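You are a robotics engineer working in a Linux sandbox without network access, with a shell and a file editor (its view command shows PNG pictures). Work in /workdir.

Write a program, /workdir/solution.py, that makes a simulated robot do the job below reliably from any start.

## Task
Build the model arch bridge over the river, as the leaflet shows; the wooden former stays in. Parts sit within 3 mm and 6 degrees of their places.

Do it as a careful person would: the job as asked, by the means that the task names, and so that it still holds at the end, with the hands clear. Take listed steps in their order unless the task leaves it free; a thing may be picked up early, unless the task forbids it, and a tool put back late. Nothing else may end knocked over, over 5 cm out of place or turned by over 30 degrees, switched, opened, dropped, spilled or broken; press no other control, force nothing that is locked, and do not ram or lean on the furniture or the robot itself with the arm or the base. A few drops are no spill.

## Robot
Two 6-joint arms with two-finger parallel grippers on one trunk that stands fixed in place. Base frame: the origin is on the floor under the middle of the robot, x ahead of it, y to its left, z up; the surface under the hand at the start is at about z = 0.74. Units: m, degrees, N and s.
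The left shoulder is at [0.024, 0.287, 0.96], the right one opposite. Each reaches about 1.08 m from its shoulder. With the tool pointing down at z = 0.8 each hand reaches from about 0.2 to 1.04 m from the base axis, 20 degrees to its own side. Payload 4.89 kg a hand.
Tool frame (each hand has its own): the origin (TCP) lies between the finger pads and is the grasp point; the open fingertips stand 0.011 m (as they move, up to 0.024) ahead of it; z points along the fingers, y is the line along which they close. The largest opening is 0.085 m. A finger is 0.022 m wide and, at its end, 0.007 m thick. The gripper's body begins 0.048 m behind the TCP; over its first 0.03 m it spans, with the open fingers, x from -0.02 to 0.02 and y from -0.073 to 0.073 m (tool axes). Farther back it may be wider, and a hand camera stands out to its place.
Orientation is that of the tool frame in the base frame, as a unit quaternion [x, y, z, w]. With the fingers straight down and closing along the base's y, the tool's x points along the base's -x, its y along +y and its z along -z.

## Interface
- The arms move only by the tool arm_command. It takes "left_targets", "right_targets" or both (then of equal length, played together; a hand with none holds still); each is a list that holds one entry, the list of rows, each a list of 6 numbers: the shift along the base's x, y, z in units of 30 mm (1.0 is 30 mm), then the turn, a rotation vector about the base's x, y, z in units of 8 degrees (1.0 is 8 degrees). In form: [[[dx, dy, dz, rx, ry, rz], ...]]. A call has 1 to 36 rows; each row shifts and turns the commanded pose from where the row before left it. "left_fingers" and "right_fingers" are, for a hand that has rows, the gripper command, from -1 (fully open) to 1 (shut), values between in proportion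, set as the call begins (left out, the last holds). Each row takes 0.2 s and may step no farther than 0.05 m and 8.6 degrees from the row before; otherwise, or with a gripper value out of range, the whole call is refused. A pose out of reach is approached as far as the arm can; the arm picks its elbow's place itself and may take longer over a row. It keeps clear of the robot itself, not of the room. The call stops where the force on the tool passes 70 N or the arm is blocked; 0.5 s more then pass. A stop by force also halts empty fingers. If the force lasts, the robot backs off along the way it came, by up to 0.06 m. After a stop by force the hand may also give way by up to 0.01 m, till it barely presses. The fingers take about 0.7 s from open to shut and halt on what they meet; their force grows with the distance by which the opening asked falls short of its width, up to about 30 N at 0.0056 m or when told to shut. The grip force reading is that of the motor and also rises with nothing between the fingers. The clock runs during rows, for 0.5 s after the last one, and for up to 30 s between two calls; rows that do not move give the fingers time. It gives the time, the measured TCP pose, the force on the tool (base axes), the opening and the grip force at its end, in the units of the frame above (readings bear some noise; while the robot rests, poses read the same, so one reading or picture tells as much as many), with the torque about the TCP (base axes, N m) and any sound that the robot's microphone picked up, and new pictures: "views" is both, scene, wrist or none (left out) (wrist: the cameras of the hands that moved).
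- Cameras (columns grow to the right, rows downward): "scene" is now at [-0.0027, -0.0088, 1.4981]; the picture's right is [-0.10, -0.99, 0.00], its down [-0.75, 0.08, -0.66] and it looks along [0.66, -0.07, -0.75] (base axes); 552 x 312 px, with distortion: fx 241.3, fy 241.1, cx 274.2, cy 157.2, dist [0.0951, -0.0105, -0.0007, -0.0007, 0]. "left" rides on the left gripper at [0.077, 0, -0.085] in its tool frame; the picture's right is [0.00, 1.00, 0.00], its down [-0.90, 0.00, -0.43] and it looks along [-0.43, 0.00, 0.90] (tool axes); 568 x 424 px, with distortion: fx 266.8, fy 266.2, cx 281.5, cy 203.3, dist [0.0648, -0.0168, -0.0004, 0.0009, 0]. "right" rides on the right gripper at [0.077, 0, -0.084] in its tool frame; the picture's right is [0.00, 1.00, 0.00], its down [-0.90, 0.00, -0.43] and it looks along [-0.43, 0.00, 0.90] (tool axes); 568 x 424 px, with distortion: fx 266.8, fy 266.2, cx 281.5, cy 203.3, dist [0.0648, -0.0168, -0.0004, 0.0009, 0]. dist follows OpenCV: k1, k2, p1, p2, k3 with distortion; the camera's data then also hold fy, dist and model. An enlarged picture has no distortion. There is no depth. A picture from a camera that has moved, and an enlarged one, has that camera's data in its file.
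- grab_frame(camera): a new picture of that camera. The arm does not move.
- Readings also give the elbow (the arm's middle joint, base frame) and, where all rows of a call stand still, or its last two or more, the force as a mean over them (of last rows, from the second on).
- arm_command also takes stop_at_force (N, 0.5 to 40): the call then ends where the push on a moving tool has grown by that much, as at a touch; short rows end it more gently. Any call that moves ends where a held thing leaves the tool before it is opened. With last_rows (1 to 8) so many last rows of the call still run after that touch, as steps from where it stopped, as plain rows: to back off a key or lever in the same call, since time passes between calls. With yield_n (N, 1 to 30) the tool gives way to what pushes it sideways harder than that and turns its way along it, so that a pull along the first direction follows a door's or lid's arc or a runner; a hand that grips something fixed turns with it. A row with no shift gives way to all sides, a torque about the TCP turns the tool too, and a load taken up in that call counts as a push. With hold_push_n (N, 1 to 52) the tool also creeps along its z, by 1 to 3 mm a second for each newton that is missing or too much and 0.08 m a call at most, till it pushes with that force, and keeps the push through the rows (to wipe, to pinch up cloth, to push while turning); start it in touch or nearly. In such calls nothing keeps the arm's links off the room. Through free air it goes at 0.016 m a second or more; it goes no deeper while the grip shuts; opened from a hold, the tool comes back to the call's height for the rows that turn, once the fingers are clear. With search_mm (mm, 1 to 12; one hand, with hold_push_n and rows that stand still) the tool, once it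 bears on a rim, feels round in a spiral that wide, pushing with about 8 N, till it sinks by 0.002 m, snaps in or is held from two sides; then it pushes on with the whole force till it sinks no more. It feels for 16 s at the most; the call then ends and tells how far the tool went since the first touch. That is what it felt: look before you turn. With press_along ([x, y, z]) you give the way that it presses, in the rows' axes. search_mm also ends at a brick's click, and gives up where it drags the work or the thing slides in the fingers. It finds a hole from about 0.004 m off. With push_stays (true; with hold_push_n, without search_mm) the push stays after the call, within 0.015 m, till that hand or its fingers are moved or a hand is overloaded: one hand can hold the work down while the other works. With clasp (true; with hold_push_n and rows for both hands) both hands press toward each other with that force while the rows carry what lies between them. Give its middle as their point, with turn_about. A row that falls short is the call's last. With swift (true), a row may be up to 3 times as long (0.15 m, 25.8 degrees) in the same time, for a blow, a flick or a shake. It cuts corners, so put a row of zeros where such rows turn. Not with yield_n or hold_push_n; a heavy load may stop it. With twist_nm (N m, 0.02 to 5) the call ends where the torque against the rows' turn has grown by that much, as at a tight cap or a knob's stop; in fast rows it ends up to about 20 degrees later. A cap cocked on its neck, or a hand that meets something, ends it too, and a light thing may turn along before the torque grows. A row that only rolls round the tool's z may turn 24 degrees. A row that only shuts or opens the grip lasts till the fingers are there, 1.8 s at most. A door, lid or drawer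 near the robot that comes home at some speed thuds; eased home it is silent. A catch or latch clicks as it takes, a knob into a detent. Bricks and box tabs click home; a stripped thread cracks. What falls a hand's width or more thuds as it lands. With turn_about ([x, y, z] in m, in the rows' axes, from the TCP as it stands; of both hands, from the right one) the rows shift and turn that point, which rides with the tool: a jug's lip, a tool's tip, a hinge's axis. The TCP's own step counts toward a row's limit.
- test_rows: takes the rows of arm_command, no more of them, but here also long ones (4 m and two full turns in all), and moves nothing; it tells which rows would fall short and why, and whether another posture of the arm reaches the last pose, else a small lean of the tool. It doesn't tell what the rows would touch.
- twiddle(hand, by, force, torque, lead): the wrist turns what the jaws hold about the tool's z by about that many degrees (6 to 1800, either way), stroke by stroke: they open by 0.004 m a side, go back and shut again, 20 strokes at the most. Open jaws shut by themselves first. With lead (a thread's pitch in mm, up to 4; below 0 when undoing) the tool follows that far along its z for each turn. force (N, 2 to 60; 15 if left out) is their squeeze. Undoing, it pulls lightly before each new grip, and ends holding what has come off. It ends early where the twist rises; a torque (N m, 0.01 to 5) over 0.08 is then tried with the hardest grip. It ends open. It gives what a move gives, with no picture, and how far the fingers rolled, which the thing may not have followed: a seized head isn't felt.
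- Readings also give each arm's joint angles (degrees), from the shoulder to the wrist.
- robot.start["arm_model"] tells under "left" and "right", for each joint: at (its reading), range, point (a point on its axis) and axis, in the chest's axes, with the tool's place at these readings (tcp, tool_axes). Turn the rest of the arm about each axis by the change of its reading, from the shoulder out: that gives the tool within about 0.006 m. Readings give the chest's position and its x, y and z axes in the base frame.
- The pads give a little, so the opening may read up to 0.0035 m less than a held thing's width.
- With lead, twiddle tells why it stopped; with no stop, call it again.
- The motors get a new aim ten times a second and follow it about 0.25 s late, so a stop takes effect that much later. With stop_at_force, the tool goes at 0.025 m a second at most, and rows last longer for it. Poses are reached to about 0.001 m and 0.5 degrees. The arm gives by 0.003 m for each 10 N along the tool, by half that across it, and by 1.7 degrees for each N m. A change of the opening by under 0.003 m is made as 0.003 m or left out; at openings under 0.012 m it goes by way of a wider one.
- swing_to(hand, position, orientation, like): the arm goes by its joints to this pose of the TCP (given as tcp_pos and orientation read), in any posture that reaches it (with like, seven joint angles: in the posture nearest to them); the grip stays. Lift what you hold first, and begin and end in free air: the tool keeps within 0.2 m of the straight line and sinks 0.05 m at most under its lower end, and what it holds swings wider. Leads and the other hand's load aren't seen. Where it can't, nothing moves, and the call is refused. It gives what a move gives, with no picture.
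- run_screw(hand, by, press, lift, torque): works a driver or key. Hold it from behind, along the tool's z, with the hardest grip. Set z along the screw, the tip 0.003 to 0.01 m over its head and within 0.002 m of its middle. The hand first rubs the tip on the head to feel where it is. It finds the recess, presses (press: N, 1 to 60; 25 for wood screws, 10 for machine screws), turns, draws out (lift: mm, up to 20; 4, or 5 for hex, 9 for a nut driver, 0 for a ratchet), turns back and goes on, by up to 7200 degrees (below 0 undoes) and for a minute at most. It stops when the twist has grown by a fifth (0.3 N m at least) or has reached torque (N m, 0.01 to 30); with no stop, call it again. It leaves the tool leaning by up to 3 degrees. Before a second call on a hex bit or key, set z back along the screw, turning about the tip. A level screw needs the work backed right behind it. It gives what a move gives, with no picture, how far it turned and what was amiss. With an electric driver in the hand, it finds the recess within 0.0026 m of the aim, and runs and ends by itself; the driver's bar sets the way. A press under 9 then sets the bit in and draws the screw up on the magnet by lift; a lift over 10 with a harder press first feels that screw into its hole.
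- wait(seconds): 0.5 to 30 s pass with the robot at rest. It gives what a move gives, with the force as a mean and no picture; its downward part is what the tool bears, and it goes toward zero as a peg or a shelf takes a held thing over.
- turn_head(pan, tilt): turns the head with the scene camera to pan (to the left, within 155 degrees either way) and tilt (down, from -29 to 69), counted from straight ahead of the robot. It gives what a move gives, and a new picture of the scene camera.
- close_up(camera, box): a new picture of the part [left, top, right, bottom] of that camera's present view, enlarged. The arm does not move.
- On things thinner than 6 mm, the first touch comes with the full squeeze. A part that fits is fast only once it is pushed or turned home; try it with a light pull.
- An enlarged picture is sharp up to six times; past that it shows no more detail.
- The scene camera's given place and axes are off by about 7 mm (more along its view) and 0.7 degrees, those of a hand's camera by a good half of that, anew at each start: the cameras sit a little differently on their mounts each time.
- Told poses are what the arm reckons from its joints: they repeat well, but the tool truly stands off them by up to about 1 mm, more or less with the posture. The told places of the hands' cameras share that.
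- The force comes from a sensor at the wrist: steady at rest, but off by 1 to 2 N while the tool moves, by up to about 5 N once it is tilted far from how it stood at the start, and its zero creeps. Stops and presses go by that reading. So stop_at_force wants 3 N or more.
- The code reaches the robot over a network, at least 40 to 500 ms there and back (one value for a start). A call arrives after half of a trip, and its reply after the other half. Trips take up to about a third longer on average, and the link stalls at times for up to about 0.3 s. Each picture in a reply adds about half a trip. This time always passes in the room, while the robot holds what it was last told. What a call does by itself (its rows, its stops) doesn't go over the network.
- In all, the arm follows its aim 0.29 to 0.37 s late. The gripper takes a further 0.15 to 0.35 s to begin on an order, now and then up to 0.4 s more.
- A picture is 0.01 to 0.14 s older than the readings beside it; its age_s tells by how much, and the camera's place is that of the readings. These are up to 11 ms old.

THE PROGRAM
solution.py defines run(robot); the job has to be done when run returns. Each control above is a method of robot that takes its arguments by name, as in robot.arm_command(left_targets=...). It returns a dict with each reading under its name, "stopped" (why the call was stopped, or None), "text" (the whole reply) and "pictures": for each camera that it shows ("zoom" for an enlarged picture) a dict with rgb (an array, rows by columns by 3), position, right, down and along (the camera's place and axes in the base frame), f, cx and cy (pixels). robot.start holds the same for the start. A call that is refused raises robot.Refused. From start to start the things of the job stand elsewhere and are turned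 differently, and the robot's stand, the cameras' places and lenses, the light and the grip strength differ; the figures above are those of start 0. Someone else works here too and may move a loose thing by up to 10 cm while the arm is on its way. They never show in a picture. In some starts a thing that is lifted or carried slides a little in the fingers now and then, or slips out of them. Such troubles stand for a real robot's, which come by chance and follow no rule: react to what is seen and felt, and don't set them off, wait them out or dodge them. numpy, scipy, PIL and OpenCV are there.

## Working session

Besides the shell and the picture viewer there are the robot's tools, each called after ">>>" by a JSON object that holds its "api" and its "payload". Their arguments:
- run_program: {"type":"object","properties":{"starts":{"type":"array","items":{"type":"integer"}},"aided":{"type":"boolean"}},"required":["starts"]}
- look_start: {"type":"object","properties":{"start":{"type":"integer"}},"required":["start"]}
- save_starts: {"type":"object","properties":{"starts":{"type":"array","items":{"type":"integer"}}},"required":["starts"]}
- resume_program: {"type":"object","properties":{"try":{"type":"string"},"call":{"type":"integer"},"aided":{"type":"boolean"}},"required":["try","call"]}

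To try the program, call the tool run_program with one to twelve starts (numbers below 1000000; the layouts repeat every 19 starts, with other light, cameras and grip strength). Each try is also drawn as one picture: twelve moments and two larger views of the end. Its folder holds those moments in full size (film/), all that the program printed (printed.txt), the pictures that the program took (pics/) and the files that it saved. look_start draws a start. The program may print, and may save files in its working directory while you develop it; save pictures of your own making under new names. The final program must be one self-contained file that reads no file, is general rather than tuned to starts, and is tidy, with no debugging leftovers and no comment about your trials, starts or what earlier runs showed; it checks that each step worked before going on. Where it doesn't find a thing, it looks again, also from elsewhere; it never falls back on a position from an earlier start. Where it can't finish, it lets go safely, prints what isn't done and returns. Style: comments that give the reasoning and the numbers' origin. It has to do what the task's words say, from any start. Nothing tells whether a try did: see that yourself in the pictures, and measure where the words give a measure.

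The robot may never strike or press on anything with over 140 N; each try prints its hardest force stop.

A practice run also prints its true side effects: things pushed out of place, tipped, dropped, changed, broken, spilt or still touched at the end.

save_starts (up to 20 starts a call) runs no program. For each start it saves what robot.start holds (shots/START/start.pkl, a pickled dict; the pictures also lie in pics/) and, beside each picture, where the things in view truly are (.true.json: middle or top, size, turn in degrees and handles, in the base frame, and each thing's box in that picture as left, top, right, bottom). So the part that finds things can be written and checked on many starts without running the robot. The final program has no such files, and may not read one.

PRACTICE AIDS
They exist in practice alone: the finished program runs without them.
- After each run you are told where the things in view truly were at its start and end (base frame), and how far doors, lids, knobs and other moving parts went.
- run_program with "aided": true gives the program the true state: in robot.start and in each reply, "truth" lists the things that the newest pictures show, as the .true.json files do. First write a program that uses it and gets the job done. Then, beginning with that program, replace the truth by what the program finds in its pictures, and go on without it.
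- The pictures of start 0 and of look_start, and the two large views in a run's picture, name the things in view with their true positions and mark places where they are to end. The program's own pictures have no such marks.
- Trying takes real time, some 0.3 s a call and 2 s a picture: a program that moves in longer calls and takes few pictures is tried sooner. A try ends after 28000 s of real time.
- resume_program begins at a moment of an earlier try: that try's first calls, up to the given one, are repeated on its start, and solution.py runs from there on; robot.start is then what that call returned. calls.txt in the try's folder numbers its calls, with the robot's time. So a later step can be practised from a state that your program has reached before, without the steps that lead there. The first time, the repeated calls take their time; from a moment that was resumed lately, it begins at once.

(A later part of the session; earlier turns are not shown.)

```bash
cd /workdir && wc -l src/*.py && cat build.sh && cat src/p1_shapes.py
```

```text
   393 src/p1_shapes.py
   189 src/p2_vision.py
   316 src/p3_search.py
   433 src/p4_plan.py
   174 src/p5_robot.py
   632 src/p6_job.py
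    48 src/z_dev.py
  2185 total
#!/bin/bash
# build.sh [final | 'dict(all=.3,...)' fault injection]
cd /workdir
if [ "$1" = final ]; then cat src/p*.py | grep -v '#dev$' > solution.py; else cat src/p*.py src/z_dev.py | sed "s/INJECT_CONFIG/${1:-dict()}/" > solution.py; fi
python3 -m py_compile solution.py && wc -l solution.py && python3 -m pyflakes solution.py 2>/dev/null | head
"""Build the model arch bridge in the leaflet's order.

The head camera finds the base, the parts and the things round them. The hand
cameras are calibrated on the base and then measure each part on the table, in
the fingers and in its place. All of this matches solid models to the edges
and colours in enlarged pictures. Grasps and ways are checked against the same
models, and a part is let go only when the arm has felt it at seat height.

Lengths are in mm, angles in degrees, and poses are 4 x 4 matrices.
"""
import functools
import heapq
import itertools
from dataclasses import dataclass, field

import cv2
import numpy as np
from numpy.linalg import inv, norm
from scipy.ndimage import gaussian_filter1d
from scipy.spatial import ConvexHull, KDTree
from scipy.spatial.transform import Rotation

TABLE = 740.0  # the table's height as the task gives it; refined on the base
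X, Y, Z = np.eye(3)


# ------------------------------------------------------------------- poses

def pose(position=(0, 0, 0), rotation=np.eye(3)):
    matrix = np.eye(4)
    matrix[:3, :3], matrix[:3, 3] = rotation, position
    return matrix


def shift(x=0.0, y=0.0, z=0.0):
    return pose((x, y, z))


def turn(vector):
    """The turn by a rotation vector in degrees."""
    return pose(rotation=cv2.Rodrigues(np.radians(np.asarray(vector, float)))[0])


def nudge(change):
    """The pose for three shifts and three turns."""
    return pose(change[:3]) @ turn(change[3:6])


def difference(start, end):
    """The shift and the turn, along the outer axes, from one pose to another."""
    rotation = Rotation.from_matrix(end[:3, :3] @ start[:3, :3].T)
    return np.r_[end[:3, 3] - start[:3, 3], rotation.as_rotvec(degrees=True)]


def apply(matrix, points):
    return np.asarray(points) @ matrix[:3, :3].T + matrix[:3, 3]


def unit(vector):
    return vector / (norm(vector, axis=-1, keepdims=True) + 1e-12)


def angle_between(one, other):
    return np.degrees(np.arccos(np.clip(one @ other, -1, 1)))


def upending(down):
    """The turn that brings the direction `down` to the bottom."""
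    return turn(angle_between(down, -Z) * unit(np.cross(down, -Z) + 1e-7 * X))


# ------------------------------------------------------------------ solids

def block(xs, ys, zs):
    return np.array(list(itertools.product(xs, ys, zs)), float)


def prism(profile, width):
    """A profile of (x, z) points, drawn out along y."""
    return np.array([(x, y, z) for x, z in profile for y in (-width / 2, width / 2)])


def mirrored(profile):
    return profile + [(-x, z) for x, z in profile]


def circle(x, y, z, radius, corners=24):
    angles = np.arange(corners) * 2 * np.pi / corners
    return np.c_[x + radius * np.cos(angles), y + radius * np.sin(angles), np.full(corners, z)]


def lathe(profile):
    """A profile of (radius, z) points, turned about z."""
    return np.vstack([circle(0, 0, z, radius) for radius, z in profile])


def rectangle(xs, ys, z):
    return block(xs, ys, [z])[[0, 1, 3, 2]]


def chamfered(corners, size):
    """A solid with its bottom edges broken."""
    low = corners[:, 2] == 0
    foot = corners[low] - size * np.sign(corners[low])
    return np.vstack([corners[~low], corners[low] + size * Z, foot])


def peg(x, z, length):
    """A square peg of 10 mm that tapers to 6 mm over its last 2 mm."""
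    return np.vstack([block((x - 5, x + 5), (-5, 5), (z, z + length - 2)),
                      block((x - 3, x + 3), (-3, 3), [z + length])])


def faces_of(corners):
    """The faces of a convex solid as rows (normal, offset), negative inside."""
    planes = ConvexHull(corners).equations
    return planes[np.unique(planes.round(3), axis=0, return_index=True)[1]]


def outside(solids, points):
    """How far points lie outside the nearest convex solid (too little near corners)."""
    return np.min([(points @ faces[:, :3].T + faces[:, 3]).max(-1) for faces in solids], axis=0)


def hidden(solids, points, eye):
    """Which points a convex solid screens from the eye; grazing by 0.2 mm doesn't count."""
    screened = np.zeros(len(points), bool)
    for faces in solids:
        height = points @ faces[:, :3].T + faces[:, 3] + 0.2
        rise = (eye - points) @ faces[:, :3].T + 1e-9
        crossing = -height / rise
        screened |= (np.where(rise < 0, crossing, 0).max(1).clip(0)
                     < np.where(rise > 0, crossing, 1).min(1).clip(None, 1))
    return screened


def spaced(start, end, step):
    """Points along a line, half a step clear of its ends."""
    count = max(1, round(norm(end - start) / step))
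    return start + (np.arange(count)[:, None] + 0.5) / count * (end - start)


class Shape:
    """A union of convex solids, sampled along its edges and over its faces.

    paint(point, normal) names a spot's material, or None where it has no one
    colour. marks are closed lines on its faces, such as a pocket's rim.
    grips are (closing axis, width, points to grip at), the usual one first.
    alike is the number of turns about z that look the same, 0 for any turn.
    """

    def __init__(self, name, solids, paint, marks=(), grips=(), alike=1):
        self.name, self.grips, self.alike = name, grips, alike
        self.solids = [faces_of(corners) for corners in solids]
        self.corners = np.vstack(solids)
        self.middle = (self.corners.min(0) + self.corners.max(0)) / 2
        self.radius = norm(self.corners - self.middle, axis=1).max()
        self._sample_edges(solids, marks, step=max(1.2, self.radius / 100))
        self._sample_faces(solids, paint, step=max(3.0, self.radius / 25))
        self.cloud = np.vstack([self.corners, self.edges[::2], self.spots])
        self.core = (self.spots - 3 * self.normals)[outside(self.solids, self.spots - 3 * self.normals) < -2.5]

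    def _sample_edges(self, solids, marks, step):
        lines = []
        for corners, faces in zip(solids, self.solids):
            touching = np.abs(corners @ faces[:, :3].T + faces[:, 3]) < 0.02
            for i, j in itertools.combinations(range(len(faces)), 2):
                ends = corners[touching[:, i] & touching[:, j]]
                if len(ends) > 1:
                    order = np.argsort(ends @ np.cross(faces[i, :3], faces[j, :3]))
                    lines.append((ends[order[0]], ends[order[-1]], faces[i, :3], faces[j, :3]))
        for line in marks:
            normal = unit(np.cross(line[1] - line[0], line[2] - line[1]))
            normal = normal * np.sign(normal @ (line[0] - self.middle))
            lines += [(first, last, normal, normal) for first, last in zip(line, np.roll(line, 1, axis=0))]
        rows = []
        for first, last, left, right in lines:
            # Long edges are sampled more thinly, or they would outvote a thing's ends.
            points = spaced(first, last, step * max(1, norm(last - first) / 30) ** 0.7)
            # Where two solids join flush, one side of their edge has no open face.
            beside = points[:, None] + 0.07 * np.array([left, right]) - 0.02 * np.array([right, left])
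            rows += [(point, unit(last - first), left, right)
                     for point in points[outside(self.solids, beside).min(1) > 0.01]]
        self.edges, self.ways, self.left, self.right = np.array(rows).transpose(1, 0, 2)
        # A bend of under 35 degrees shows only where it is part of the outline.
        bend = (self.left * self.right).sum(1)
        self.gentle = (bend > np.cos(np.radians(35))) & (bend < 0.9999)

    def _sample_faces(self, solids, paint, step):
        rows = []
        for corners, faces in zip(solids, self.solids):
            for face in faces:
                rim = corners[np.abs(corners @ face[:3] + face[3]) < 0.02]
                u = unit(np.cross(face[:3], Z if abs(face[2]) < 0.99 else Y))
                v = np.cross(face[:3], u)
                across, up = (spaced(a * (rim @ a).min(), a * (rim @ a).max(), step) for a in (u, v))
                points = (across[:, None] + up).reshape(-1, 3) - face[3] * face[:3]
                points = points[(outside([faces], points) < 0.02)
                                & (outside(self.solids, points + 0.1 * face[:3]) > 0.05)]
                rows += [[point, face[:3]] for point in points]
        self.spots, self.normals = np.array(rows).transpose(1, 0, 2)
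        self.materials = [paint(*row) for row in rows]

    def showing(self, sight):
        """Which edge samples face an eye that lies along `sight` from them."""
        left, right = (self.left * sight).sum(-1) > 0, (self.right * sight).sum(-1) > 0
        return np.where(self.gentle, left != right, left | right)


@dataclass(eq=False)
class Thing:
    shape: Shape
    pose: np.ndarray
    score: float = 0.0

    @property
    def middle(self):
        return apply(self.pose, self.shape.middle)

    @property
    def corners(self):
        return apply(self.pose, self.shape.corners)

    @property
    def cloud(self):
        return apply(self.pose, self.shape.cloud)


def apart(one, other):
    """How far the worst corner of a thing lies from any corner of another of its shape."""
    if one.shape.alike == 0:
        ends = one.shape.middle * [[0], [2]]
        return norm(apply(one.pose, ends) - apply(other.pose, ends), axis=1).max()
    return norm(one.corners[:, None] - other.corners, axis=2).min(1).max()


def overlap(one, other, depth=3):
    """Whether two things would reach deeper into each other than the errors of seeing explain."""
    if norm(one.middle - other.middle) > one.shape.radius + other.shape.radius:
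        return False
    return any(outside(a.shape.solids, apply(inv(a.pose) @ b.pose, b.shape.core)).min(initial=1) < 3 - depth
               for a, b in ((one, other), (other, one)))


def screened(points, eye, things):
    """Which of the points the things hide from an eye."""
    covered, ray = np.zeros(len(points), bool), unit(points.mean(0) - eye)
    spread = norm(np.cross(points - eye, ray), axis=1).max()
    for thing in things:
        if norm(np.cross(thing.middle - eye, ray)) < spread + thing.shape.radius:
            back = inv(thing.pose)
            covered[~covered] = hidden(thing.shape.solids, apply(back, points[~covered]), apply(back, eye))
    return covered


@functools.lru_cache(None)
def rests(shape):
    """The poses in which a shape can lie on a level top, the upright one first."""
    poses = [np.eye(4)]
    for *down, offset in faces_of(shape.corners):
        if down[2] < -0.999 or not (shape.alike or 0 < np.arctan2(down[1], down[0]) < 0.2):
            continue
        rest = upending(np.array(down))
        weight = apply(rest, shape.core.mean(0))
        rest = shift(-weight[0], -weight[1], -offset) @ rest
        corners = apply(rest, shape.corners)
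        margin = -ConvexHull(corners[corners[:, 2] < 0.05, :2]).equations[:, 2].max()
        # What tips over at under 5 degrees doesn't stay so after a fall.
        if margin > np.tan(np.radians(5)) * (weight[2] - offset):
            poses.append(rest)
    return poses


def rest_of(thing):
    """The number of the rest that is nearest to the way a thing lies."""
    up = thing.pose[2, :3]
    if not thing.shape.alike:
        up = np.array([-norm(up[:2]), 0, up[2]])
    return int(np.argmax([rest[2, :3] @ up for rest in rests(thing.shape)]))


def settled(thing, floor):
    """The thing as it comes to lie, in its nearest rest, on a level top at that height."""
    place = thing.pose
    if thing.shape.alike or not rest_of(thing):
        down = -place[:3, :3] @ rests(thing.shape)[rest_of(thing)][2, :3]
        place = pose(thing.middle) @ upending(down) @ shift(*-thing.middle) @ place
    return Thing(thing.shape, shift(z=floor - apply(place, thing.shape.corners)[:, 2].min()) @ place)


# ----------------------------------------------------------------- the kit
# All sizes were measured on the kit with the hand cameras, to about 0.3 mm.
# A part's x runs along the bridge (outward for abutment and spandrel), its y
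# across it, and z up from its bottom. The base's y points away from the trees.

def masonry(point, normal):
    """Brick on the sides and the outer end, plain stone elsewhere."""
    wall = abs(normal[1]) > 0.9 and abs(point[1]) > 20 or normal[0] > 0.9 and point[0] > 29
    return "brick" if wall and point[2] > 4 else "stone"


def voussoir(name, depth, paint):
    """One of the five wedges of the arch, lying on its inner face."""
    return Shape(name, [prism(mirrored([(11.8, 0), (15.6, 17.8)]), depth)], paint, alike=2,
                 grips=[(Y, depth, [(0, 0, 14)]),
                        (Z, 17.8, [(0, y, 8.9) for y in (0, -12, 12)]),
                        (X, 31.2, [(0, y, 15) for y in (0, -12, 12)])])


BASE = Shape(
    "base", [block((-122, 122), (-72, 48), (0, 13.5))],
    lambda p, n: "river" if abs(p[0]) < 42.2 and abs(p[1]) > 18 and n[2] > 0.9 else "grass",
    marks=[rectangle((-44.7, 44.7), (-16.7, 16.7), 13.5),
           rectangle((-42.2, 42.2), (-72, 48), 13.5)]
    + [rectangle((49.2 * side, 110.6 * side), (-22.7, 22.7), 13.5) for side in (-1, 1)]
    + [circle(92 * side, -54, 13.5, 4.75, 12) for side in (-1, 1)])
ABUTMENT = Shape(
    "abutment",
    [chamfered(prism([(-30.2, 0), (30.2, 0), (30.2, 44), (-14.4, 44), (-30.2, 35)], 43.8), 1.3),
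     peg(12, 44, 7)], masonry,
    grips=[(Y, 43.6, [(0, 0, 29), (12, 0, 29), (-12, 0, 29), (0, 0, 20)]),
           (X, 60.4, [(0, y, 27) for y in (0, -10, 10)]),
           (Z, 44, [(-5, y, 22) for y in (0, -10, 10)])])
FORMER = Shape(
    "former",
    [chamfered(prism(mirrored([(44, 0), (44, 8.5)]), 32), 1.3),
     prism(mirrored([(44, 8.5), (49.4, 32.3), (33.6, 49.9), (11.9, 59.6)]), 32)],
    lambda p, n: "wood" if abs(n[1]) < 0.9 or p[2] > 51 or p[2] < 7 else None, alike=2,
    grips=[(Y, 32, [(0, 0, 47), (-20, 0, 45), (20, 0, 45), (0, 0, 30)]),
           (Z, 59.6, [(0, y, 29.8) for y in (0, -6, 6)])])
SEGMENT = voussoir("arch segment", 43.2, lambda p, n: "tile" if n[2] > 0.9 or abs(n[1]) > 0.9 else "stone")
KEYSTONE = voussoir("keystone", 46.1, lambda p, n: "cream")
WEDGES = SEGMENT, KEYSTONE
SPANDREL = Shape(
    "spandrel",
    [prism([(-1.8, 0), (42, 0), (42, 36.5), (-23.2, 36.5), (-23.2, 23.9)], 43.4),
     prism([(-23.2, 23.9), (-23.2, 36.5), (-42, 36.5), (-42, 32.3)], 43.4),
     peg(24, 36.5, 9)], masonry,
    grips=[(Y, 43.4, [(10, 0, 24), (26, 0, 24), (-6, 0, 27), (14, 0, 16)]),
           (Z, 36.5, [(6, y, 18.25) for y in (0, -10, 10)])])
DECK = Shape(
    "deck", [block((-112, 112), (-27.5, 27.5), (0, 11.7))], lambda p, n: "road", alike=2,
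    marks=[rectangle((-100.7, 100.7), (15.4 * side, 24.6 * side), 11.7) for side in (-1, 1)]
    + [rectangle((86 * side, 98 * side), (-6, 6), z) for side in (-1, 1) for z in (0, 11.7)],
    grips=[(Y, 55, [(x, 0, 11.7) for x in (0, -30, 30, -60, 60, -90, 90)]),
           (Z, 11.7, [(x, y, 5.85) for x in (0, -60, 60) for y in (-22, 22)])])
PARAPET = Shape(
    "parapet", [chamfered(block((-100, 100), (-4.25, 4.25), (0, 21.7)), 1)],
    lambda p, n: "brick" if abs(n[1]) > 0.9 and 5 < p[2] < 19.2 else "stone", alike=2,
    marks=[rectangle((-100, 100), (5, 19.2), y)[:, (0, 2, 1)] for y in (-4.25, 4.25)],
    grips=[(Y, 8.5, [(x, 0, 19) for x in (0, -30, 30, -60, 60, -85, 85)]),
           (Z, 22, [(x, 0, 11) for x in (0, -60, 60)])])
TREE = Shape(
    "tree", [lathe([(3.1, 0), (4.2, 1), (4.2, 33)]),
             lathe([(4.2, 33), (13.9, 37.7), (14.9, 62), (10.1, 83.6), (2, 102)])],
    lambda p, n: "bark" if p[2] < 33 else "leaf", alike=0,
    grips=[(Y, 29.8, [(0, 0, 59)])])

# Things that have to stay untouched, measured with the head camera to about 2 mm:
# the trees' stand, the next kit's rack of walls, and the leaflet, which leans back.
STAND = Shape("tree stand", [block((-48, 48), (-16, 16), (0, 13.5))], lambda p, n: "wood",
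              marks=[circle(x, 0, 13.5, 4.75, 12) for x in (-30, 30)], alike=2)
RACK = Shape(
    "rack", [block((-86.5, 86.5), (-82, 82), (0, 12))]
    + [prism(mirrored([(35.5, 12), (35.5, 66), (8, 96)]), 6) + (42.5, y, 0) for y in (-70, 0, 70)]
    + [block((-77, -17), (y - 3, y + 3), (12, 64)) for y in (-70, -23, 23, 70)],
    lambda p, n: "wood" if p[2] <= 12 else "brick" if p[1] < 10 and p[0] > 0 and n[1] > 0.9 else None)
LEAN = turn(X * 30)
LEAFLET = Shape(
    "leaflet", [apply(LEAN, block((-211.5, 211.5), (-3, 0), (0, 305)))],
    lambda p, n: None if n[1] < 0.5 or p[2] > 235 else "white" if min(p[0] % 101, -p[0] % 101) < 5
    else "print" if abs(abs(p[0]) % 101 - 50) < 25 and abs(p[2] % 76.5 - 38) < 9 else None)


def arch(angle):
    """A wedge's seat: its inner face lies 56.5 mm from the arch's centre."""
    return shift(z=13.6) @ turn(Y * angle) @ shift(z=56.5)


def either_end(x, z):
    return [shift(x, 0, z), shift(-x, 0, z) @ turn(Z * 180)]


# The leaflet's steps: a part's shape and its seats in the base's frame.
STEPS = [(ABUTMENT, either_end(80, 8)),
         (FORMER, [shift(z=10)]),
         (SEGMENT, [arch(48), arch(-48)]),
         (SEGMENT, [arch(24), arch(-24)]),
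         (KEYSTONE, [arch(0)]),
         (SPANDREL, either_end(68, 52)),
         (DECK, [shift(z=88.4)]),
         (PARAPET, [shift(0, -20, 95.3), shift(0, 20, 95.3)]),
         (TREE, [shift(92, -54, 4), shift(-92, -54, 4)])]
```

```bash
cd /workdir && cat src/p2_vision.py src/p3_search.py
```

```text
# ---------------------------------------------------------------- pictures

class View:
    """An undistorted picture with its camera's pose (right, down, along)."""

    def __init__(self, rgb, camera, f, centre, screens=()):
        self.rgb, self.camera, self.f = rgb.astype(np.float32), camera, f
        self.centre = np.asarray(centre, float)
        self.screens = list(screens)  # (solids, pose) of the gripper in front of the lens

    @property
    def eye(self):
        return self.camera[:3, 3]

    def pixels(self, local):
        """The pixels of points that are given in the camera's axes."""
        return local[..., :2] * (self.f / local[..., 2:].clip(1)) + self.centre

    def project(self, points):
        return self.pixels(apply(inv(self.camera), points))

    def contains(self, pixels, border=3):
        return ((pixels > border) & (pixels < np.subtract(self.rgb.shape[1::-1], border + 1))).all(-1)

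    def scale(self, point):
        """Pixels per mm at a point."""
        return self.f / max(apply(inv(self.camera), point)[2], 1)

    def sees(self, points, things):
        """Which points lie in the picture with none of the things in front of them."""
        seen = self.contains(self.project(points)) & ~screened(points, self.eye, things)
        for solids, place in self.screens:
            back = inv(place)
            seen[seen] = ~hidden(solids, apply(back, points[seen]), apply(back, self.eye))
        return seen


def sample(image, pixels):
    pixels = np.asarray(pixels, np.float32)
    return cv2.remap(image, pixels[..., 0], pixels[..., 1], cv2.INTER_LINEAR,
                     borderMode=cv2.BORDER_REPLICATE)


def stitched(views):
    """One view from enlargements that were taken from the same place."""
    if len(views) == 1:
        return views[0]
    f = min(view.f for view in views)
    corners = np.vstack([(np.array([(0, 0), view.rgb.shape[1::-1]]) - view.centre) * f / view.f
                         for view in views])
    centre, size = -corners.min(0), tuple(np.ptp(corners, axis=0).astype(int))
    rgb = np.zeros(size[::-1] + (3,), np.float32)
    for view in views:
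        warp = np.c_[np.eye(2) * f / view.f, centre - view.centre * f / view.f]
        cv2.warpAffine(view.rgb, warp, size, rgb, cv2.INTER_LINEAR, cv2.BORDER_TRANSPARENT)
    return View(rgb, views[0].camera, f, centre, views[0].screens)


# ------------------------------------------------------ fitting to the edges

@dataclass
class Edges:
    """Edge samples of a thing and the pixels at which a picture shows them."""
    points: np.ndarray   # in the thing's frame
    pixels: np.ndarray
    across: np.ndarray   # the edge's normal in the picture
    found: np.ndarray
    trust: np.ndarray
    scale: float         # pixels per mm


def find_edges(view, thing, others, reach):
    """Look for a step of colour up to `reach` mm across each visible edge sample."""
    shape, scale = thing.shape, view.scale(thing.middle)
    chosen = np.flatnonzero(shape.showing(apply(inv(thing.pose), view.eye) - shape.edges))
    chosen = chosen[view.sees(apply(thing.pose, shape.edges[chosen]), [thing, *others])]
    if not len(chosen):
        return None
    points = shape.edges[chosen]
    pixels = view.project(apply(thing.pose, points))
    along = unit(view.project(apply(thing.pose, points + shape.ways[chosen])) - pixels)
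    across = along[:, ::-1] * (-1, 1)
    reach = max(reach * scale, 1.5)
    # More blur at a longer reach wipes out mortar lines and keeps true steps.
    blur = max(0.9, reach / 4)
    steps = np.arange(-np.ceil(reach + 3 * blur), np.ceil(reach + 3 * blur) + 0.1, 0.5)
    line = pixels[:, None] + across[:, None] * steps[:, None]
    profile = np.mean([sample(view.rgb, line + along[:, None] * side * max(1, scale / 2))
                       for side in range(-2, 3)], axis=0)
    profile /= profile.mean((1, 2), keepdims=True) + 25  # as much weight in shadow as in light
    slope = norm(gaussian_filter1d(profile, 2 * blur, axis=1, order=1), axis=2) * 5 * blur
    peaks = (slope >= np.roll(slope, 1, 1)) & (slope >= np.roll(slope, -1, 1)) & (abs(steps) <= reach)
    best = (slope * peaks * np.exp(-(steps / reach) ** 2)).argmax(1).clip(1, len(steps) - 2)
    before, peak, after = (slope[np.arange(len(best)), best + k] for k in (-1, 0, 1))
    offset = steps[best] + 0.25 * ((after - before) / (2 * peak - before - after + 1e-9)).clip(-2, 2)
    # Grain alone gives steps of about 4 %. Shadows blur the edges on the table.
    found = peaks.any(1) & (peak > 0.05)
    trust = found * (peak / 0.15).clip(0, 1)
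    trust *= np.where(apply(thing.pose, points)[:, 2] < TABLE + 2.5, 0.3, 1)
    return Edges(points, pixels + across * offset[:, None], across, found, trust, scale)


def fit(arrange, spread, others=(), reaches=(4, 2.5, 1.5, 1, 0.7)):
    """Fit parameters, expected at zero within `spread`, to the edges in pictures.

    arrange(parameters) gives (view, camera pose, thing) for each thing in each
    picture. Returns the parameters and the share of the edges that agree.
    """
    spread = np.asarray(spread, float)
    values, support = np.zeros(len(spread)), 0.0

    def misses(trial):
        return np.concatenate([
            ((view.pixels(apply(inv(camera) @ thing.pose, edges.points)) - edges.pixels)
             * edges.across).sum(1) for (view, camera, thing), edges in zip(arrange(trial), found) if edges])

    for reach in reaches:
        arranged, found = arrange(values), []
        for view, camera, thing in arranged:
            view.camera = camera
            company = [other for shown, _, other in arranged if shown is view and other is not thing]
            found.append(find_edges(view, thing, [*others, *company], reach))
        if not any(found):
            return values, 0.0
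        trust, good, scale = (np.concatenate(column) for column in zip(*[
            (edges.trust, edges.found, np.full(len(edges.found), edges.scale)) for edges in found if edges]))
        # Errors of model and lens are shared between neighbouring samples, so a
        # sample counts as good to no better than 0.7 mm or a pixel.
        noise, tolerance = np.maximum(0.7 * scale, 1), np.maximum(reach / 3 * scale, 0.5)
        start, origin = misses(values), values
        slopes = np.array([(misses(values + step) - start) * 100
                           for step in np.diag(spread / 100)]).T
        for _ in range(5):
            miss = start + slopes @ ((values - origin) / spread)
            weighted = slopes.T * trust / noise ** 2 / (1 + (miss / tolerance) ** 2)
            values = values - spread * np.linalg.solve(
                weighted @ slopes + np.eye(len(spread)), weighted @ miss + values / spread)
        support = np.mean(good & (np.abs(misses(values)) < np.maximum(0.6 * scale, 1)))
    for view, camera, _ in arrange(values):
        view.camera = camera
    return values, support


def fitted(views, thing, others, spread, frame=None, **options):
    """The thing moved onto its edges, by about `spread` along and about the frame's axes.

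    The default frame has the robot's axes and lies in the thing's middle.
    """
    frame = pose(thing.middle) if frame is None else frame
    local = inv(frame) @ thing.pose
    values, support = fit(
        lambda change: [(view, view.camera, Thing(thing.shape, frame @ nudge(change) @ local)) for view in views],
        spread, [other for other in others if other is not thing], **options)
    return Thing(thing.shape, frame @ nudge(values) @ local, support)


def best_fit(views, thing, others, spread, frame, leaps):
    """The best of the fits that begin at leaps from a thing's pose, since one fit reaches only 4 mm.

    A leap is three shifts and three turns in the frame, all in mm at the thing's far end.
    """
    local, best = inv(frame) @ thing.pose, Thing(thing.shape, thing.pose, -1)
    arms = [norm(np.cross(apply(local, thing.shape.corners), axis), axis=1).max() for axis in (X, Y, Z)]
    for leap in sorted(leaps, key=norm):
        guess = frame @ nudge(np.r_[leap[:3], np.degrees(np.divide(leap[3:], arms))]) @ local
        seen = fitted(views, Thing(thing.shape, guess), others, spread, frame)
        seen.score -= 0.004 * apart(seen, thing)
        best = max(best, seen, key=lambda each: each.score)
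        if best.score > 0.87:  # bricks and grain lend a wrong fit up to 0.82
            break
    return best


def refound(views, thing, others):
    """A thing that should be in its seat, where the pictures show it."""
    leaps = [size * axis for axis in np.eye(6) for size in (5, -5, 10, -10)]
    leaps = [np.zeros(6)] + [leap for leap in leaps if leap[2] >= 0]  # it can't sink into its seat
    return best_fit(views, thing, others, (1.5, 1.5, 1, 3, 3, 3), thing.pose, leaps)


ON_TABLE = (5, 5, 0.01, 0.01, 0.01, 8)  # a spread that lets a thing slide and turn only


def nearby(views, thing, others):
    """A loose thing where the pictures show it, within about 8 mm."""
    leaps = [np.zeros(6)] + [size * np.eye(6)[axis] for axis in (0, 1, 5) for size in (5, -5)]
    return best_fit(views, thing, others, ON_TABLE, pose(thing.middle), leaps)


# ---------------------------------------------------------- finding things

# A tone is (redness, blueness, brightness) in log units against the mat's grey,
# which takes out each camera's cast. These are the tones of upward faces,
# followed by the scatter of the first two; both were read off pictures of the kit.
TONES = {
    "bark": (0.25, -0.05, -0.55, 0.20, 0.20), "brick": (0.65, -0.28, -0.20, 0.18, 0.12),
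    "cream": (0.13, -0.24, 0.50, 0.05, 0.05), "grass": (-0.14, -0.75, 0.10, 0.07, 0.17),
    "leaf": (-0.40, -1.05, 0.20, 0.11, 0.28), "print": (0.14, -0.15, 0.30, 0.10, 0.10),
    "river": (-0.30, 0.13, -0.10, 0.07, 0.08), "road": (0.10, -0.05, -0.05, 0.05, 0.05),
    "stone": (0.19, -0.23, 0.37, 0.06, 0.06), "tile": (0.60, -0.46, -0.10, 0.10, 0.11),
    "wood": (0.27, -0.44, 0.20, 0.07, 0.10), "white": (0.13, -0.14, 0.48, 0.05, 0.04),
    "mat": (0.00, 0.00, 0.00, 0.04, 0.04), "green mat": (-0.13, -0.24, 0.09, 0.06, 0.06)}
MATERIALS = list(TONES)
GROUND = ("white", "mat", "green mat")


def tones_of(rgb, grey):
    red, green, blue = np.moveaxis(np.log((rgb + 10) / (grey + 10)), -1, 0)
    # Shade is warmer than light; the terms in green cancel that.
    return np.stack([red - 0.87 * green, blue - 1.14 * green, green], -1).astype(np.float32)


def grey_in(view, points):
    """The mat's colour: the bluest of what shows at points that lie mostly on it."""
    pixels = view.project(points[view.sees(points, [])])
    colours = sample(cv2.blur(view.rgb, (3, 3)), pixels[None])[0]
    blueness = (colours[:, 2] + 10) / (colours[:, 0] + 10)
    return np.median(colours[blueness >= np.median(blueness)], axis=0)


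def likelihood(tones, material, shaded):
    """How dense a material's tones are here. Upright faces are darker and vary more."""
    red, blue, bright, *scatter = TONES[material]
    scatter = np.float32(scatter + [0.3 if shaded else 0.2])
    miss = ((tones - np.float32([red, blue, bright - 0.6 * shaded])) / scatter) ** 2
    return (1 + miss.sum(-1) / 7) ** -5 / scatter.prod()


@functools.lru_cache(None)
def outline(shape, sight):
    """The edge samples and coloured spots that show from a direction, well shuffled."""
    sight, shuffle = unit(np.array(sight, float)), np.random.default_rng(0).permutation
    edges = np.flatnonzero(shape.showing(sight))
    spots = np.flatnonzero((shape.normals @ sight > 0.25) & np.array(shape.materials, bool))
    edges = shuffle(edges[~hidden(shape.solids, shape.edges[edges], sight * 1e4)])
    spots = shuffle(spots[~hidden(shape.solids, shape.spots[spots], sight * 1e4)])
    return edges, spots, np.array([MATERIALS.index(shape.materials[spot]) for spot in spots], int)


def leading(scores, places, count):
    """The best tries, only a few from each 24 mm cell, so that one clear thing can't crowd out the rest."""
    order = np.argsort(-scores)
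    cells = (places[order, :2] // 24) @ (1000, 1)
    by_cell = np.argsort(cells, kind="stable")
    rank = np.empty(len(order), int)
    rank[by_cell] = np.arange(len(order)) - np.searchsorted(cells[by_cell], cells[by_cell])
    return order[rank < count // 20][:count]


def distinct(things, count):
    """The first things that lie over 10 mm apart."""
    chosen = []
    for thing in things:
        if all(apart(thing, other) > 10 for other in chosen):
            chosen.append(thing)
        if len(chosen) == count:
            break
    return chosen


class Finder:
    """Searches one picture for things, round about a point."""

    PIXELS_PER_MM = 0.8  # enough for the smallest part; smooths the bricks' pattern away

    def __init__(self, view, grey, about):
        self.view = view
        self.grey = grey  #dev
        factor = min(1.0, self.PIXELS_PER_MM / view.scale(about))
        rgb = cv2.resize(view.rgb, None, fx=factor, fy=factor, interpolation=cv2.INTER_AREA)
        self.small = View(rgb, view.camera, view.f * factor, (view.centre + 0.5) * factor - 0.5)
        smooth = cv2.GaussianBlur(rgb, (0, 0), 1.0)
        tones = tones_of(smooth, grey)
        # A material's share of a pixel, against bare ground and an even spread of other tones.
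        ground = sum(likelihood(tones, name, False) for name in GROUND) / 5
        self.shares = np.stack([
            1 / (1 + (12 + ground * (name not in GROUND)) / likelihood(tones, name, shaded))
            for name in MATERIALS for shaded in (False, True)], -1)
        # Steps of colour, sorted into 8 directions and widened for each grid of the search.
        dx, dy = (cv2.Sobel(np.log(smooth + 25), cv2.CV_32F, *order) / 8 for order in ((1, 0), (0, 1)))
        twice = np.arctan2(2 * (dx * dy).sum(-1), (dx * dx - dy * dy).sum(-1))
        strength = np.sqrt((dx * dx + dy * dy).sum(-1))
        ridge = strength > 0.75 * cv2.dilate(strength, np.ones((3, 3)))
        strength = ridge * ((strength - 0.01) / 0.03).clip(0, 1)
        steps = np.stack([strength * (-np.cos(twice - k * np.pi / 4)).clip(0) ** 3 for k in range(8)], -1)
        self.steps = {grid: cv2.dilate(steps, np.ones((size, size)))
                      for grid, size in ((8, 7), (4, 5), (2, 3), (1, 1))}
        for maps in (self.shares, *self.steps.values()):
            maps[[0, -1]] = maps[:, [0, -1]] = 0.2  # what lies outside the picture

    def _look_up(self, maps, pixels, layers):
        column, row = (np.rint(pixels[..., k]).clip(0, maps.shape[1 - k] - 1).astype(np.int32) for k in (0, 1))
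        return maps[row, column, layers]

    def rate(self, shape, poses, grid, count):
        """For each pose, how well edges and colours match, both from 0 to 1."""
        local = (inv(self.view.camera) @ poses).astype(np.float32)
        sights = -np.einsum("nij,ni->nj", local[:, :3, :3], local[:, :3, 3]) - shape.middle
        sights = np.rint(4 * unit(sights)).astype(int)
        keys = sights @ (100, 10, 1)
        ratings = np.zeros((len(poses), 2))
        for key in np.unique(keys):
            group = np.flatnonzero(keys == key)
            edges, spots, materials = (part[:count] for part in outline(shape, tuple(sights[group[0]])))
            if not len(spots):
                continue
            points = np.vstack([shape.edges[edges], shape.edges[edges] + shape.ways[edges], shape.spots[spots]])
            placed = points.astype(np.float32) @ local[group, :3, :3].transpose(0, 2, 1) + local[group, None, :3, 3]
            here, ahead, flat = np.split(self.small.pixels(placed), [len(edges), 2 * len(edges)], axis=1)
            way = np.rint(np.arctan2(*np.moveaxis(ahead - here, -1, 0)[::-1]) * 8 / np.pi).astype(np.int32) % 8
            shaded = poses[group, 2, :3] @ shape.normals[spots].T < 0.6
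            ratings[group, 0] = self._look_up(self.steps[grid], here, way).mean(1)
            ratings[group, 1] = self._look_up(self.shares, flat, 2 * materials + shaded).mean(1)
        return ratings

    def candidates(self, shape, rest, places, count):
        """The best distinct poses of a thing that lies as `rest` over places on an 8 mm grid."""
        arm = norm(apply(rest, shape.corners)[:, :2], axis=1).max()
        upright = rest[2, 2] > 0.99
        span = (2 * np.pi / shape.alike if shape.alike else 0) if upright else 2 * np.pi
        yaws = np.arange(0, span, 8 / arm) if span else np.zeros(1)
        tries = np.c_[np.repeat(places, len(yaws), axis=0), np.tile(yaws, len(places))]
        around = np.array([(x, y, 0, yaw / arm) for x in (-1, 1) for y in (-1, 1)
                           for yaw in ((-1, 1) if span else (0,))])
        for grid, samples, keep in ((8, 20, 1200), (4, 50, 300), (2, 100, 2400)):
            poses = np.tile(np.eye(4, dtype=np.float32), (len(tries), 1, 1))
            poses[:, 0, 0] = poses[:, 1, 1] = np.cos(tries[:, 3])
            poses[:, 1, 0], poses[:, 0, 1] = np.sin(tries[:, 3]), -np.sin(tries[:, 3])
            poses[:, :3, 3] = tries[:, :3]
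            poses = poses @ rest.astype(np.float32)
            scores = self.rate(shape, poses, grid, samples).prod(1)
            order = leading(scores, tries, keep)
            best = [Thing(shape, poses[k].astype(float), scores[k]) for k in order]
            tries = (tries[order, None] + around * grid / 4).reshape(-1, 4)
        return distinct(best, count)

    def judged(self, thing, others):
        """How well the picture bears a thing out, and how much of the thing it can show."""
        shape, view = thing.shape, self.view
        sight = tuple(np.rint(8 * unit(apply(inv(thing.pose), view.eye) - shape.middle)))
        _, spots, materials = (part[:300] for part in outline(shape, sight))
        found = find_edges(view, thing, others, 2)
        if not found or not len(spots):
            return 0.0, 0.0
        miss = ((view.project(apply(thing.pose, found.points)) - found.pixels) * found.across).sum(1)
        agree = found.found & (np.abs(miss) < max(0.8 * found.scale, 1))
        points = apply(thing.pose, shape.spots[spots])
        shaded = shape.normals[spots] @ thing.pose[2, :3] < 0.6
        shares = self._look_up(self.shares, self.small.project(points), 2 * materials + shaded)
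        seen = view.sees(points, others)
        return agree.mean() * np.sqrt(shares[seen].sum() / max(seen.sum(), 1)), seen.mean()


# True things score 0.65 to 0.95, or less if half hidden. Chance likenesses reach 0.4
# among upright poses, and 0.58 among all those in which a thing can fall.
LIKELY, CONVINCING = 0.45, 0.6


def refitted(finders, thing, others):
    """Each picture's own fit of a thing, since the cameras disagree by a mm or two."""
    return [fitted([finder.view], thing, others, np.multiply(ON_TABLE, 0.4), reaches=(3, 2, 1))
            for finder in finders]


def verdict(finders, copies, others):
    """How well the pictures bear out their fits of a thing, and how many whole views of it they add up to."""
    scores, seen = np.array([finder.judged(copy, others) for finder, copy in zip(finders, copies)]).T
    return scores @ seen / max(seen.sum(), 1e-3), seen.sum()


def right_way_up(finders, thing, known):
    """The deck and the parapets have the same outline when upturned; their marks tell them apart."""
    if thing.shape not in (DECK, PARAPET):
        return thing

    def evidence(way):
        edges = sum(way.shape.showing(apply(inv(way.pose), finder.view.eye)).sum() for finder in finders)
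        return (verdict(finders, refitted(finders, way, known), known)[0] - 0.4) * edges

    middle = thing.shape.middle
    return max(thing, Thing(thing.shape, thing.pose @ shift(*middle) @ turn(X * 180) @ shift(*-middle)), key=evidence)


def slid_out(finders, wedge, others):
    """A covered wedge where the pictures show it. It can move only across the bridge."""
    def evidence(thing):
        score, shown = verdict(finders, refitted(finders, thing, others), others)
        return (score - 0.5) * shown

    views = [finder.view for finder in finders]
    places = [wedge.pose @ shift(y=y) for y in (-5, 5, -10, 10, -15, 15)]
    best = max((fitted(views, Thing(wedge.shape, place), others, (1, 2.5, 0.5, 0.5, 0.5, 4), place)
                for place in places), key=evidence)
    return best if evidence(best) > evidence(wedge) + 0.1 and apart(best, wedge) > 5 else wedge


def has_room(thing, known):
    """Whether a thing could be there beside the known ones. The models lack their holes, up to 9.5 mm deep."""
    return not any(overlap(thing, other, 10) or outside(other.shape.solids, apply(inv(other.pose), thing.middle)) < 0
                   for other in known)


def flat_offers(finders, shape, number, places, known, fallen):
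    """What each picture takes for things of a shape that lie flat on the table."""
    offers = []
    for finder in finders:
        shown = places[finder.view.contains(finder.view.project(places))]
        for rest in (rests(shape) if fallen else [np.eye(4)]) if len(shown) else ():
            for thing in finder.candidates(shape, rest, shown, 2 * number + 3):
                if not any(overlap(thing, other) for other in known):
                    thing = fitted([finder.view], thing, known, ON_TABLE, reaches=(5, 3, 2, 1))
                    if finder.judged(thing, known)[0] > 0.3 and all(apart(thing, other) > 4 for other in offers):
                        offers.append(thing)
    return offers


def drops(shape, places, known, count, random):
    """Random poses in which a shape, let down over the places, first touches one of the known things."""
    corner, cloud = places.min(0)[:2] - 250, np.vstack([thing.cloud for thing in known])
    heights = np.full((500, 500), places[0, 2], np.float32)

    def cells(points):
        return tuple(np.moveaxis(((points[..., :2] - corner) / 4).astype(np.int32).clip(0, 499), -1, 0))

    np.maximum.at(heights, cells(cloud), cloud[:, 2])
    heights = cv2.morphologyEx(heights, cv2.MORPH_CLOSE, np.ones((3, 3)))
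    places = places[KDTree(cloud[:, :2]).query(places[:, :2])[0] < shape.radius]
    if not len(places):
        return np.empty((0, 4, 4))
    # Most lie nearly as they would on a level top.
    leans = unit(random.normal(size=(count, 3)) * (1, 1, 0)) * random.uniform(size=(count, 1)) ** 2
    turns = (Rotation.from_rotvec(leans) * Rotation.from_rotvec(random.uniform(0, 2 * np.pi, (count, 1)) * Z)
             * Rotation.from_matrix(random.choice(rests(shape), count)[:, :3, :3]))
    poses = np.tile(np.eye(4, dtype=np.float32), (count, 1, 1))
    poses[:, :3, :3] = turns.as_matrix()
    poses[:, :3, 3] = random.choice(places, count) + random.uniform(-4, 4, (count, 3)) - turns.apply(shape.middle)
    hull = random.permutation(shape.cloud)[:50].astype(np.float32)
    hull = hull @ poses[:, :3, :3].transpose(0, 2, 1) + poses[:, None, :3, 3]
    poses[:, 2, 3] += (heights[cells(hull)] - hull[..., 2]).max(1)
    return poses


def askew_offers(finders, shape, places, known):
    """What the pictures together take for a thing on or against others: random drops, bettered step by step."""
    random = np.random.default_rng(0)
    poses = drops(shape, places, known, 150000, random)
    if not len(poses):
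        return []
    for grid, samples, change in ((8, 20, 5), (8, 30, 4), (4, 40, 3), (4, 50, 2), (2, 70, 1.5), (2, 100, 1)):
        scores = sum(finder.rate(shape, poses, grid, samples).prod(1) for finder in finders)
        middles = poses[:, :3, :3] @ shape.middle + poses[:, :3, 3]
        order = leading(scores, middles, 1000)
        best = [Thing(shape, poses[k].astype(float), scores[k]) for k in order]
        order = np.repeat(order, 15)
        # A slim thing can roll far about its length before that shows.
        arms = [norm(np.cross(shape.corners - shape.middle, axis), axis=1).max() for axis in (X, Y, Z)]
        changes = random.normal(0, change, (len(order), 6)) * (np.arange(len(order)) % 15 > 0)[:, None]
        poses = poses[order]
        poses[:, :3, :3] = poses[:, :3, :3] @ Rotation.from_rotvec(changes[:, 3:] / arms).as_matrix()
        poses[:, :3, 3] = middles[order] + changes[:, :3] - poses[:, :3, :3] @ shape.middle
    return [fitted([finder.view for finder in finders], thing, known, (3, 3, 3, 6, 6, 6), reaches=(5, 3, 2, 1))
            for thing in distinct((thing for thing in best if has_room(thing, known)), 12)]


def search(finders, wanted, places, known, least=LIKELY, fallen=False):
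    """Find up to wanted[shape] things of each shape over the places, clear of the known things.

    All pictures judge each offer. The finders come sharpest first.
    """
    offers, found = [], []
    for shape, number in wanted.items():
        offers += flat_offers(finders, shape, number, places, known, fallen)
        if fallen and len(finders) > 1:
            offers += askew_offers(finders, shape, places, known)
    offers = [right_way_up(finders, thing, known) if fallen else thing for thing in offers if has_room(thing, known)]
    copies = {thing: refitted(finders, thing, known) for thing in offers}

    def judge(thing):
        score, shown = verdict(finders, copies[thing], known + found)
        thing.score = score * np.sqrt(min(shown, 1))  # a glimpse proves less than a whole view

    for thing in offers:
        judge(thing)
    while offers:
        # Big things go first: a corner of one can pass for a small thing, but not the other way.
        best = max(offers, key=lambda thing: (thing.score - 0.35) * np.sqrt(thing.shape.radius))
        offers.remove(best)
        if best.score > least and sum(thing.shape is best.shape for thing in found) < wanted[best.shape]:
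            found.append(best)
            offers = [thing for thing in offers if not overlap(thing, best)]
            for thing in offers:
                if norm(thing.middle - best.middle) < best.shape.radius + 150:
                    judge(thing)
    return found


def grid(frame, xs, ys, step=8):
    """Points on a frame's floor."""
    return apply(frame, block(np.arange(xs[0], xs[1] + 1, step), np.arange(ys[0], ys[1] + 1, step), [0]))


WORKPLACE = (-420, 380), (-250, 340)  # round the base: from the rack to the table's end, and up to the leaflet
KIT = {ABUTMENT: 2, FORMER: 1, SEGMENT: 4, KEYSTONE: 1, SPANDREL: 2, DECK: 1, PARAPET: 2, TREE: 2}
```

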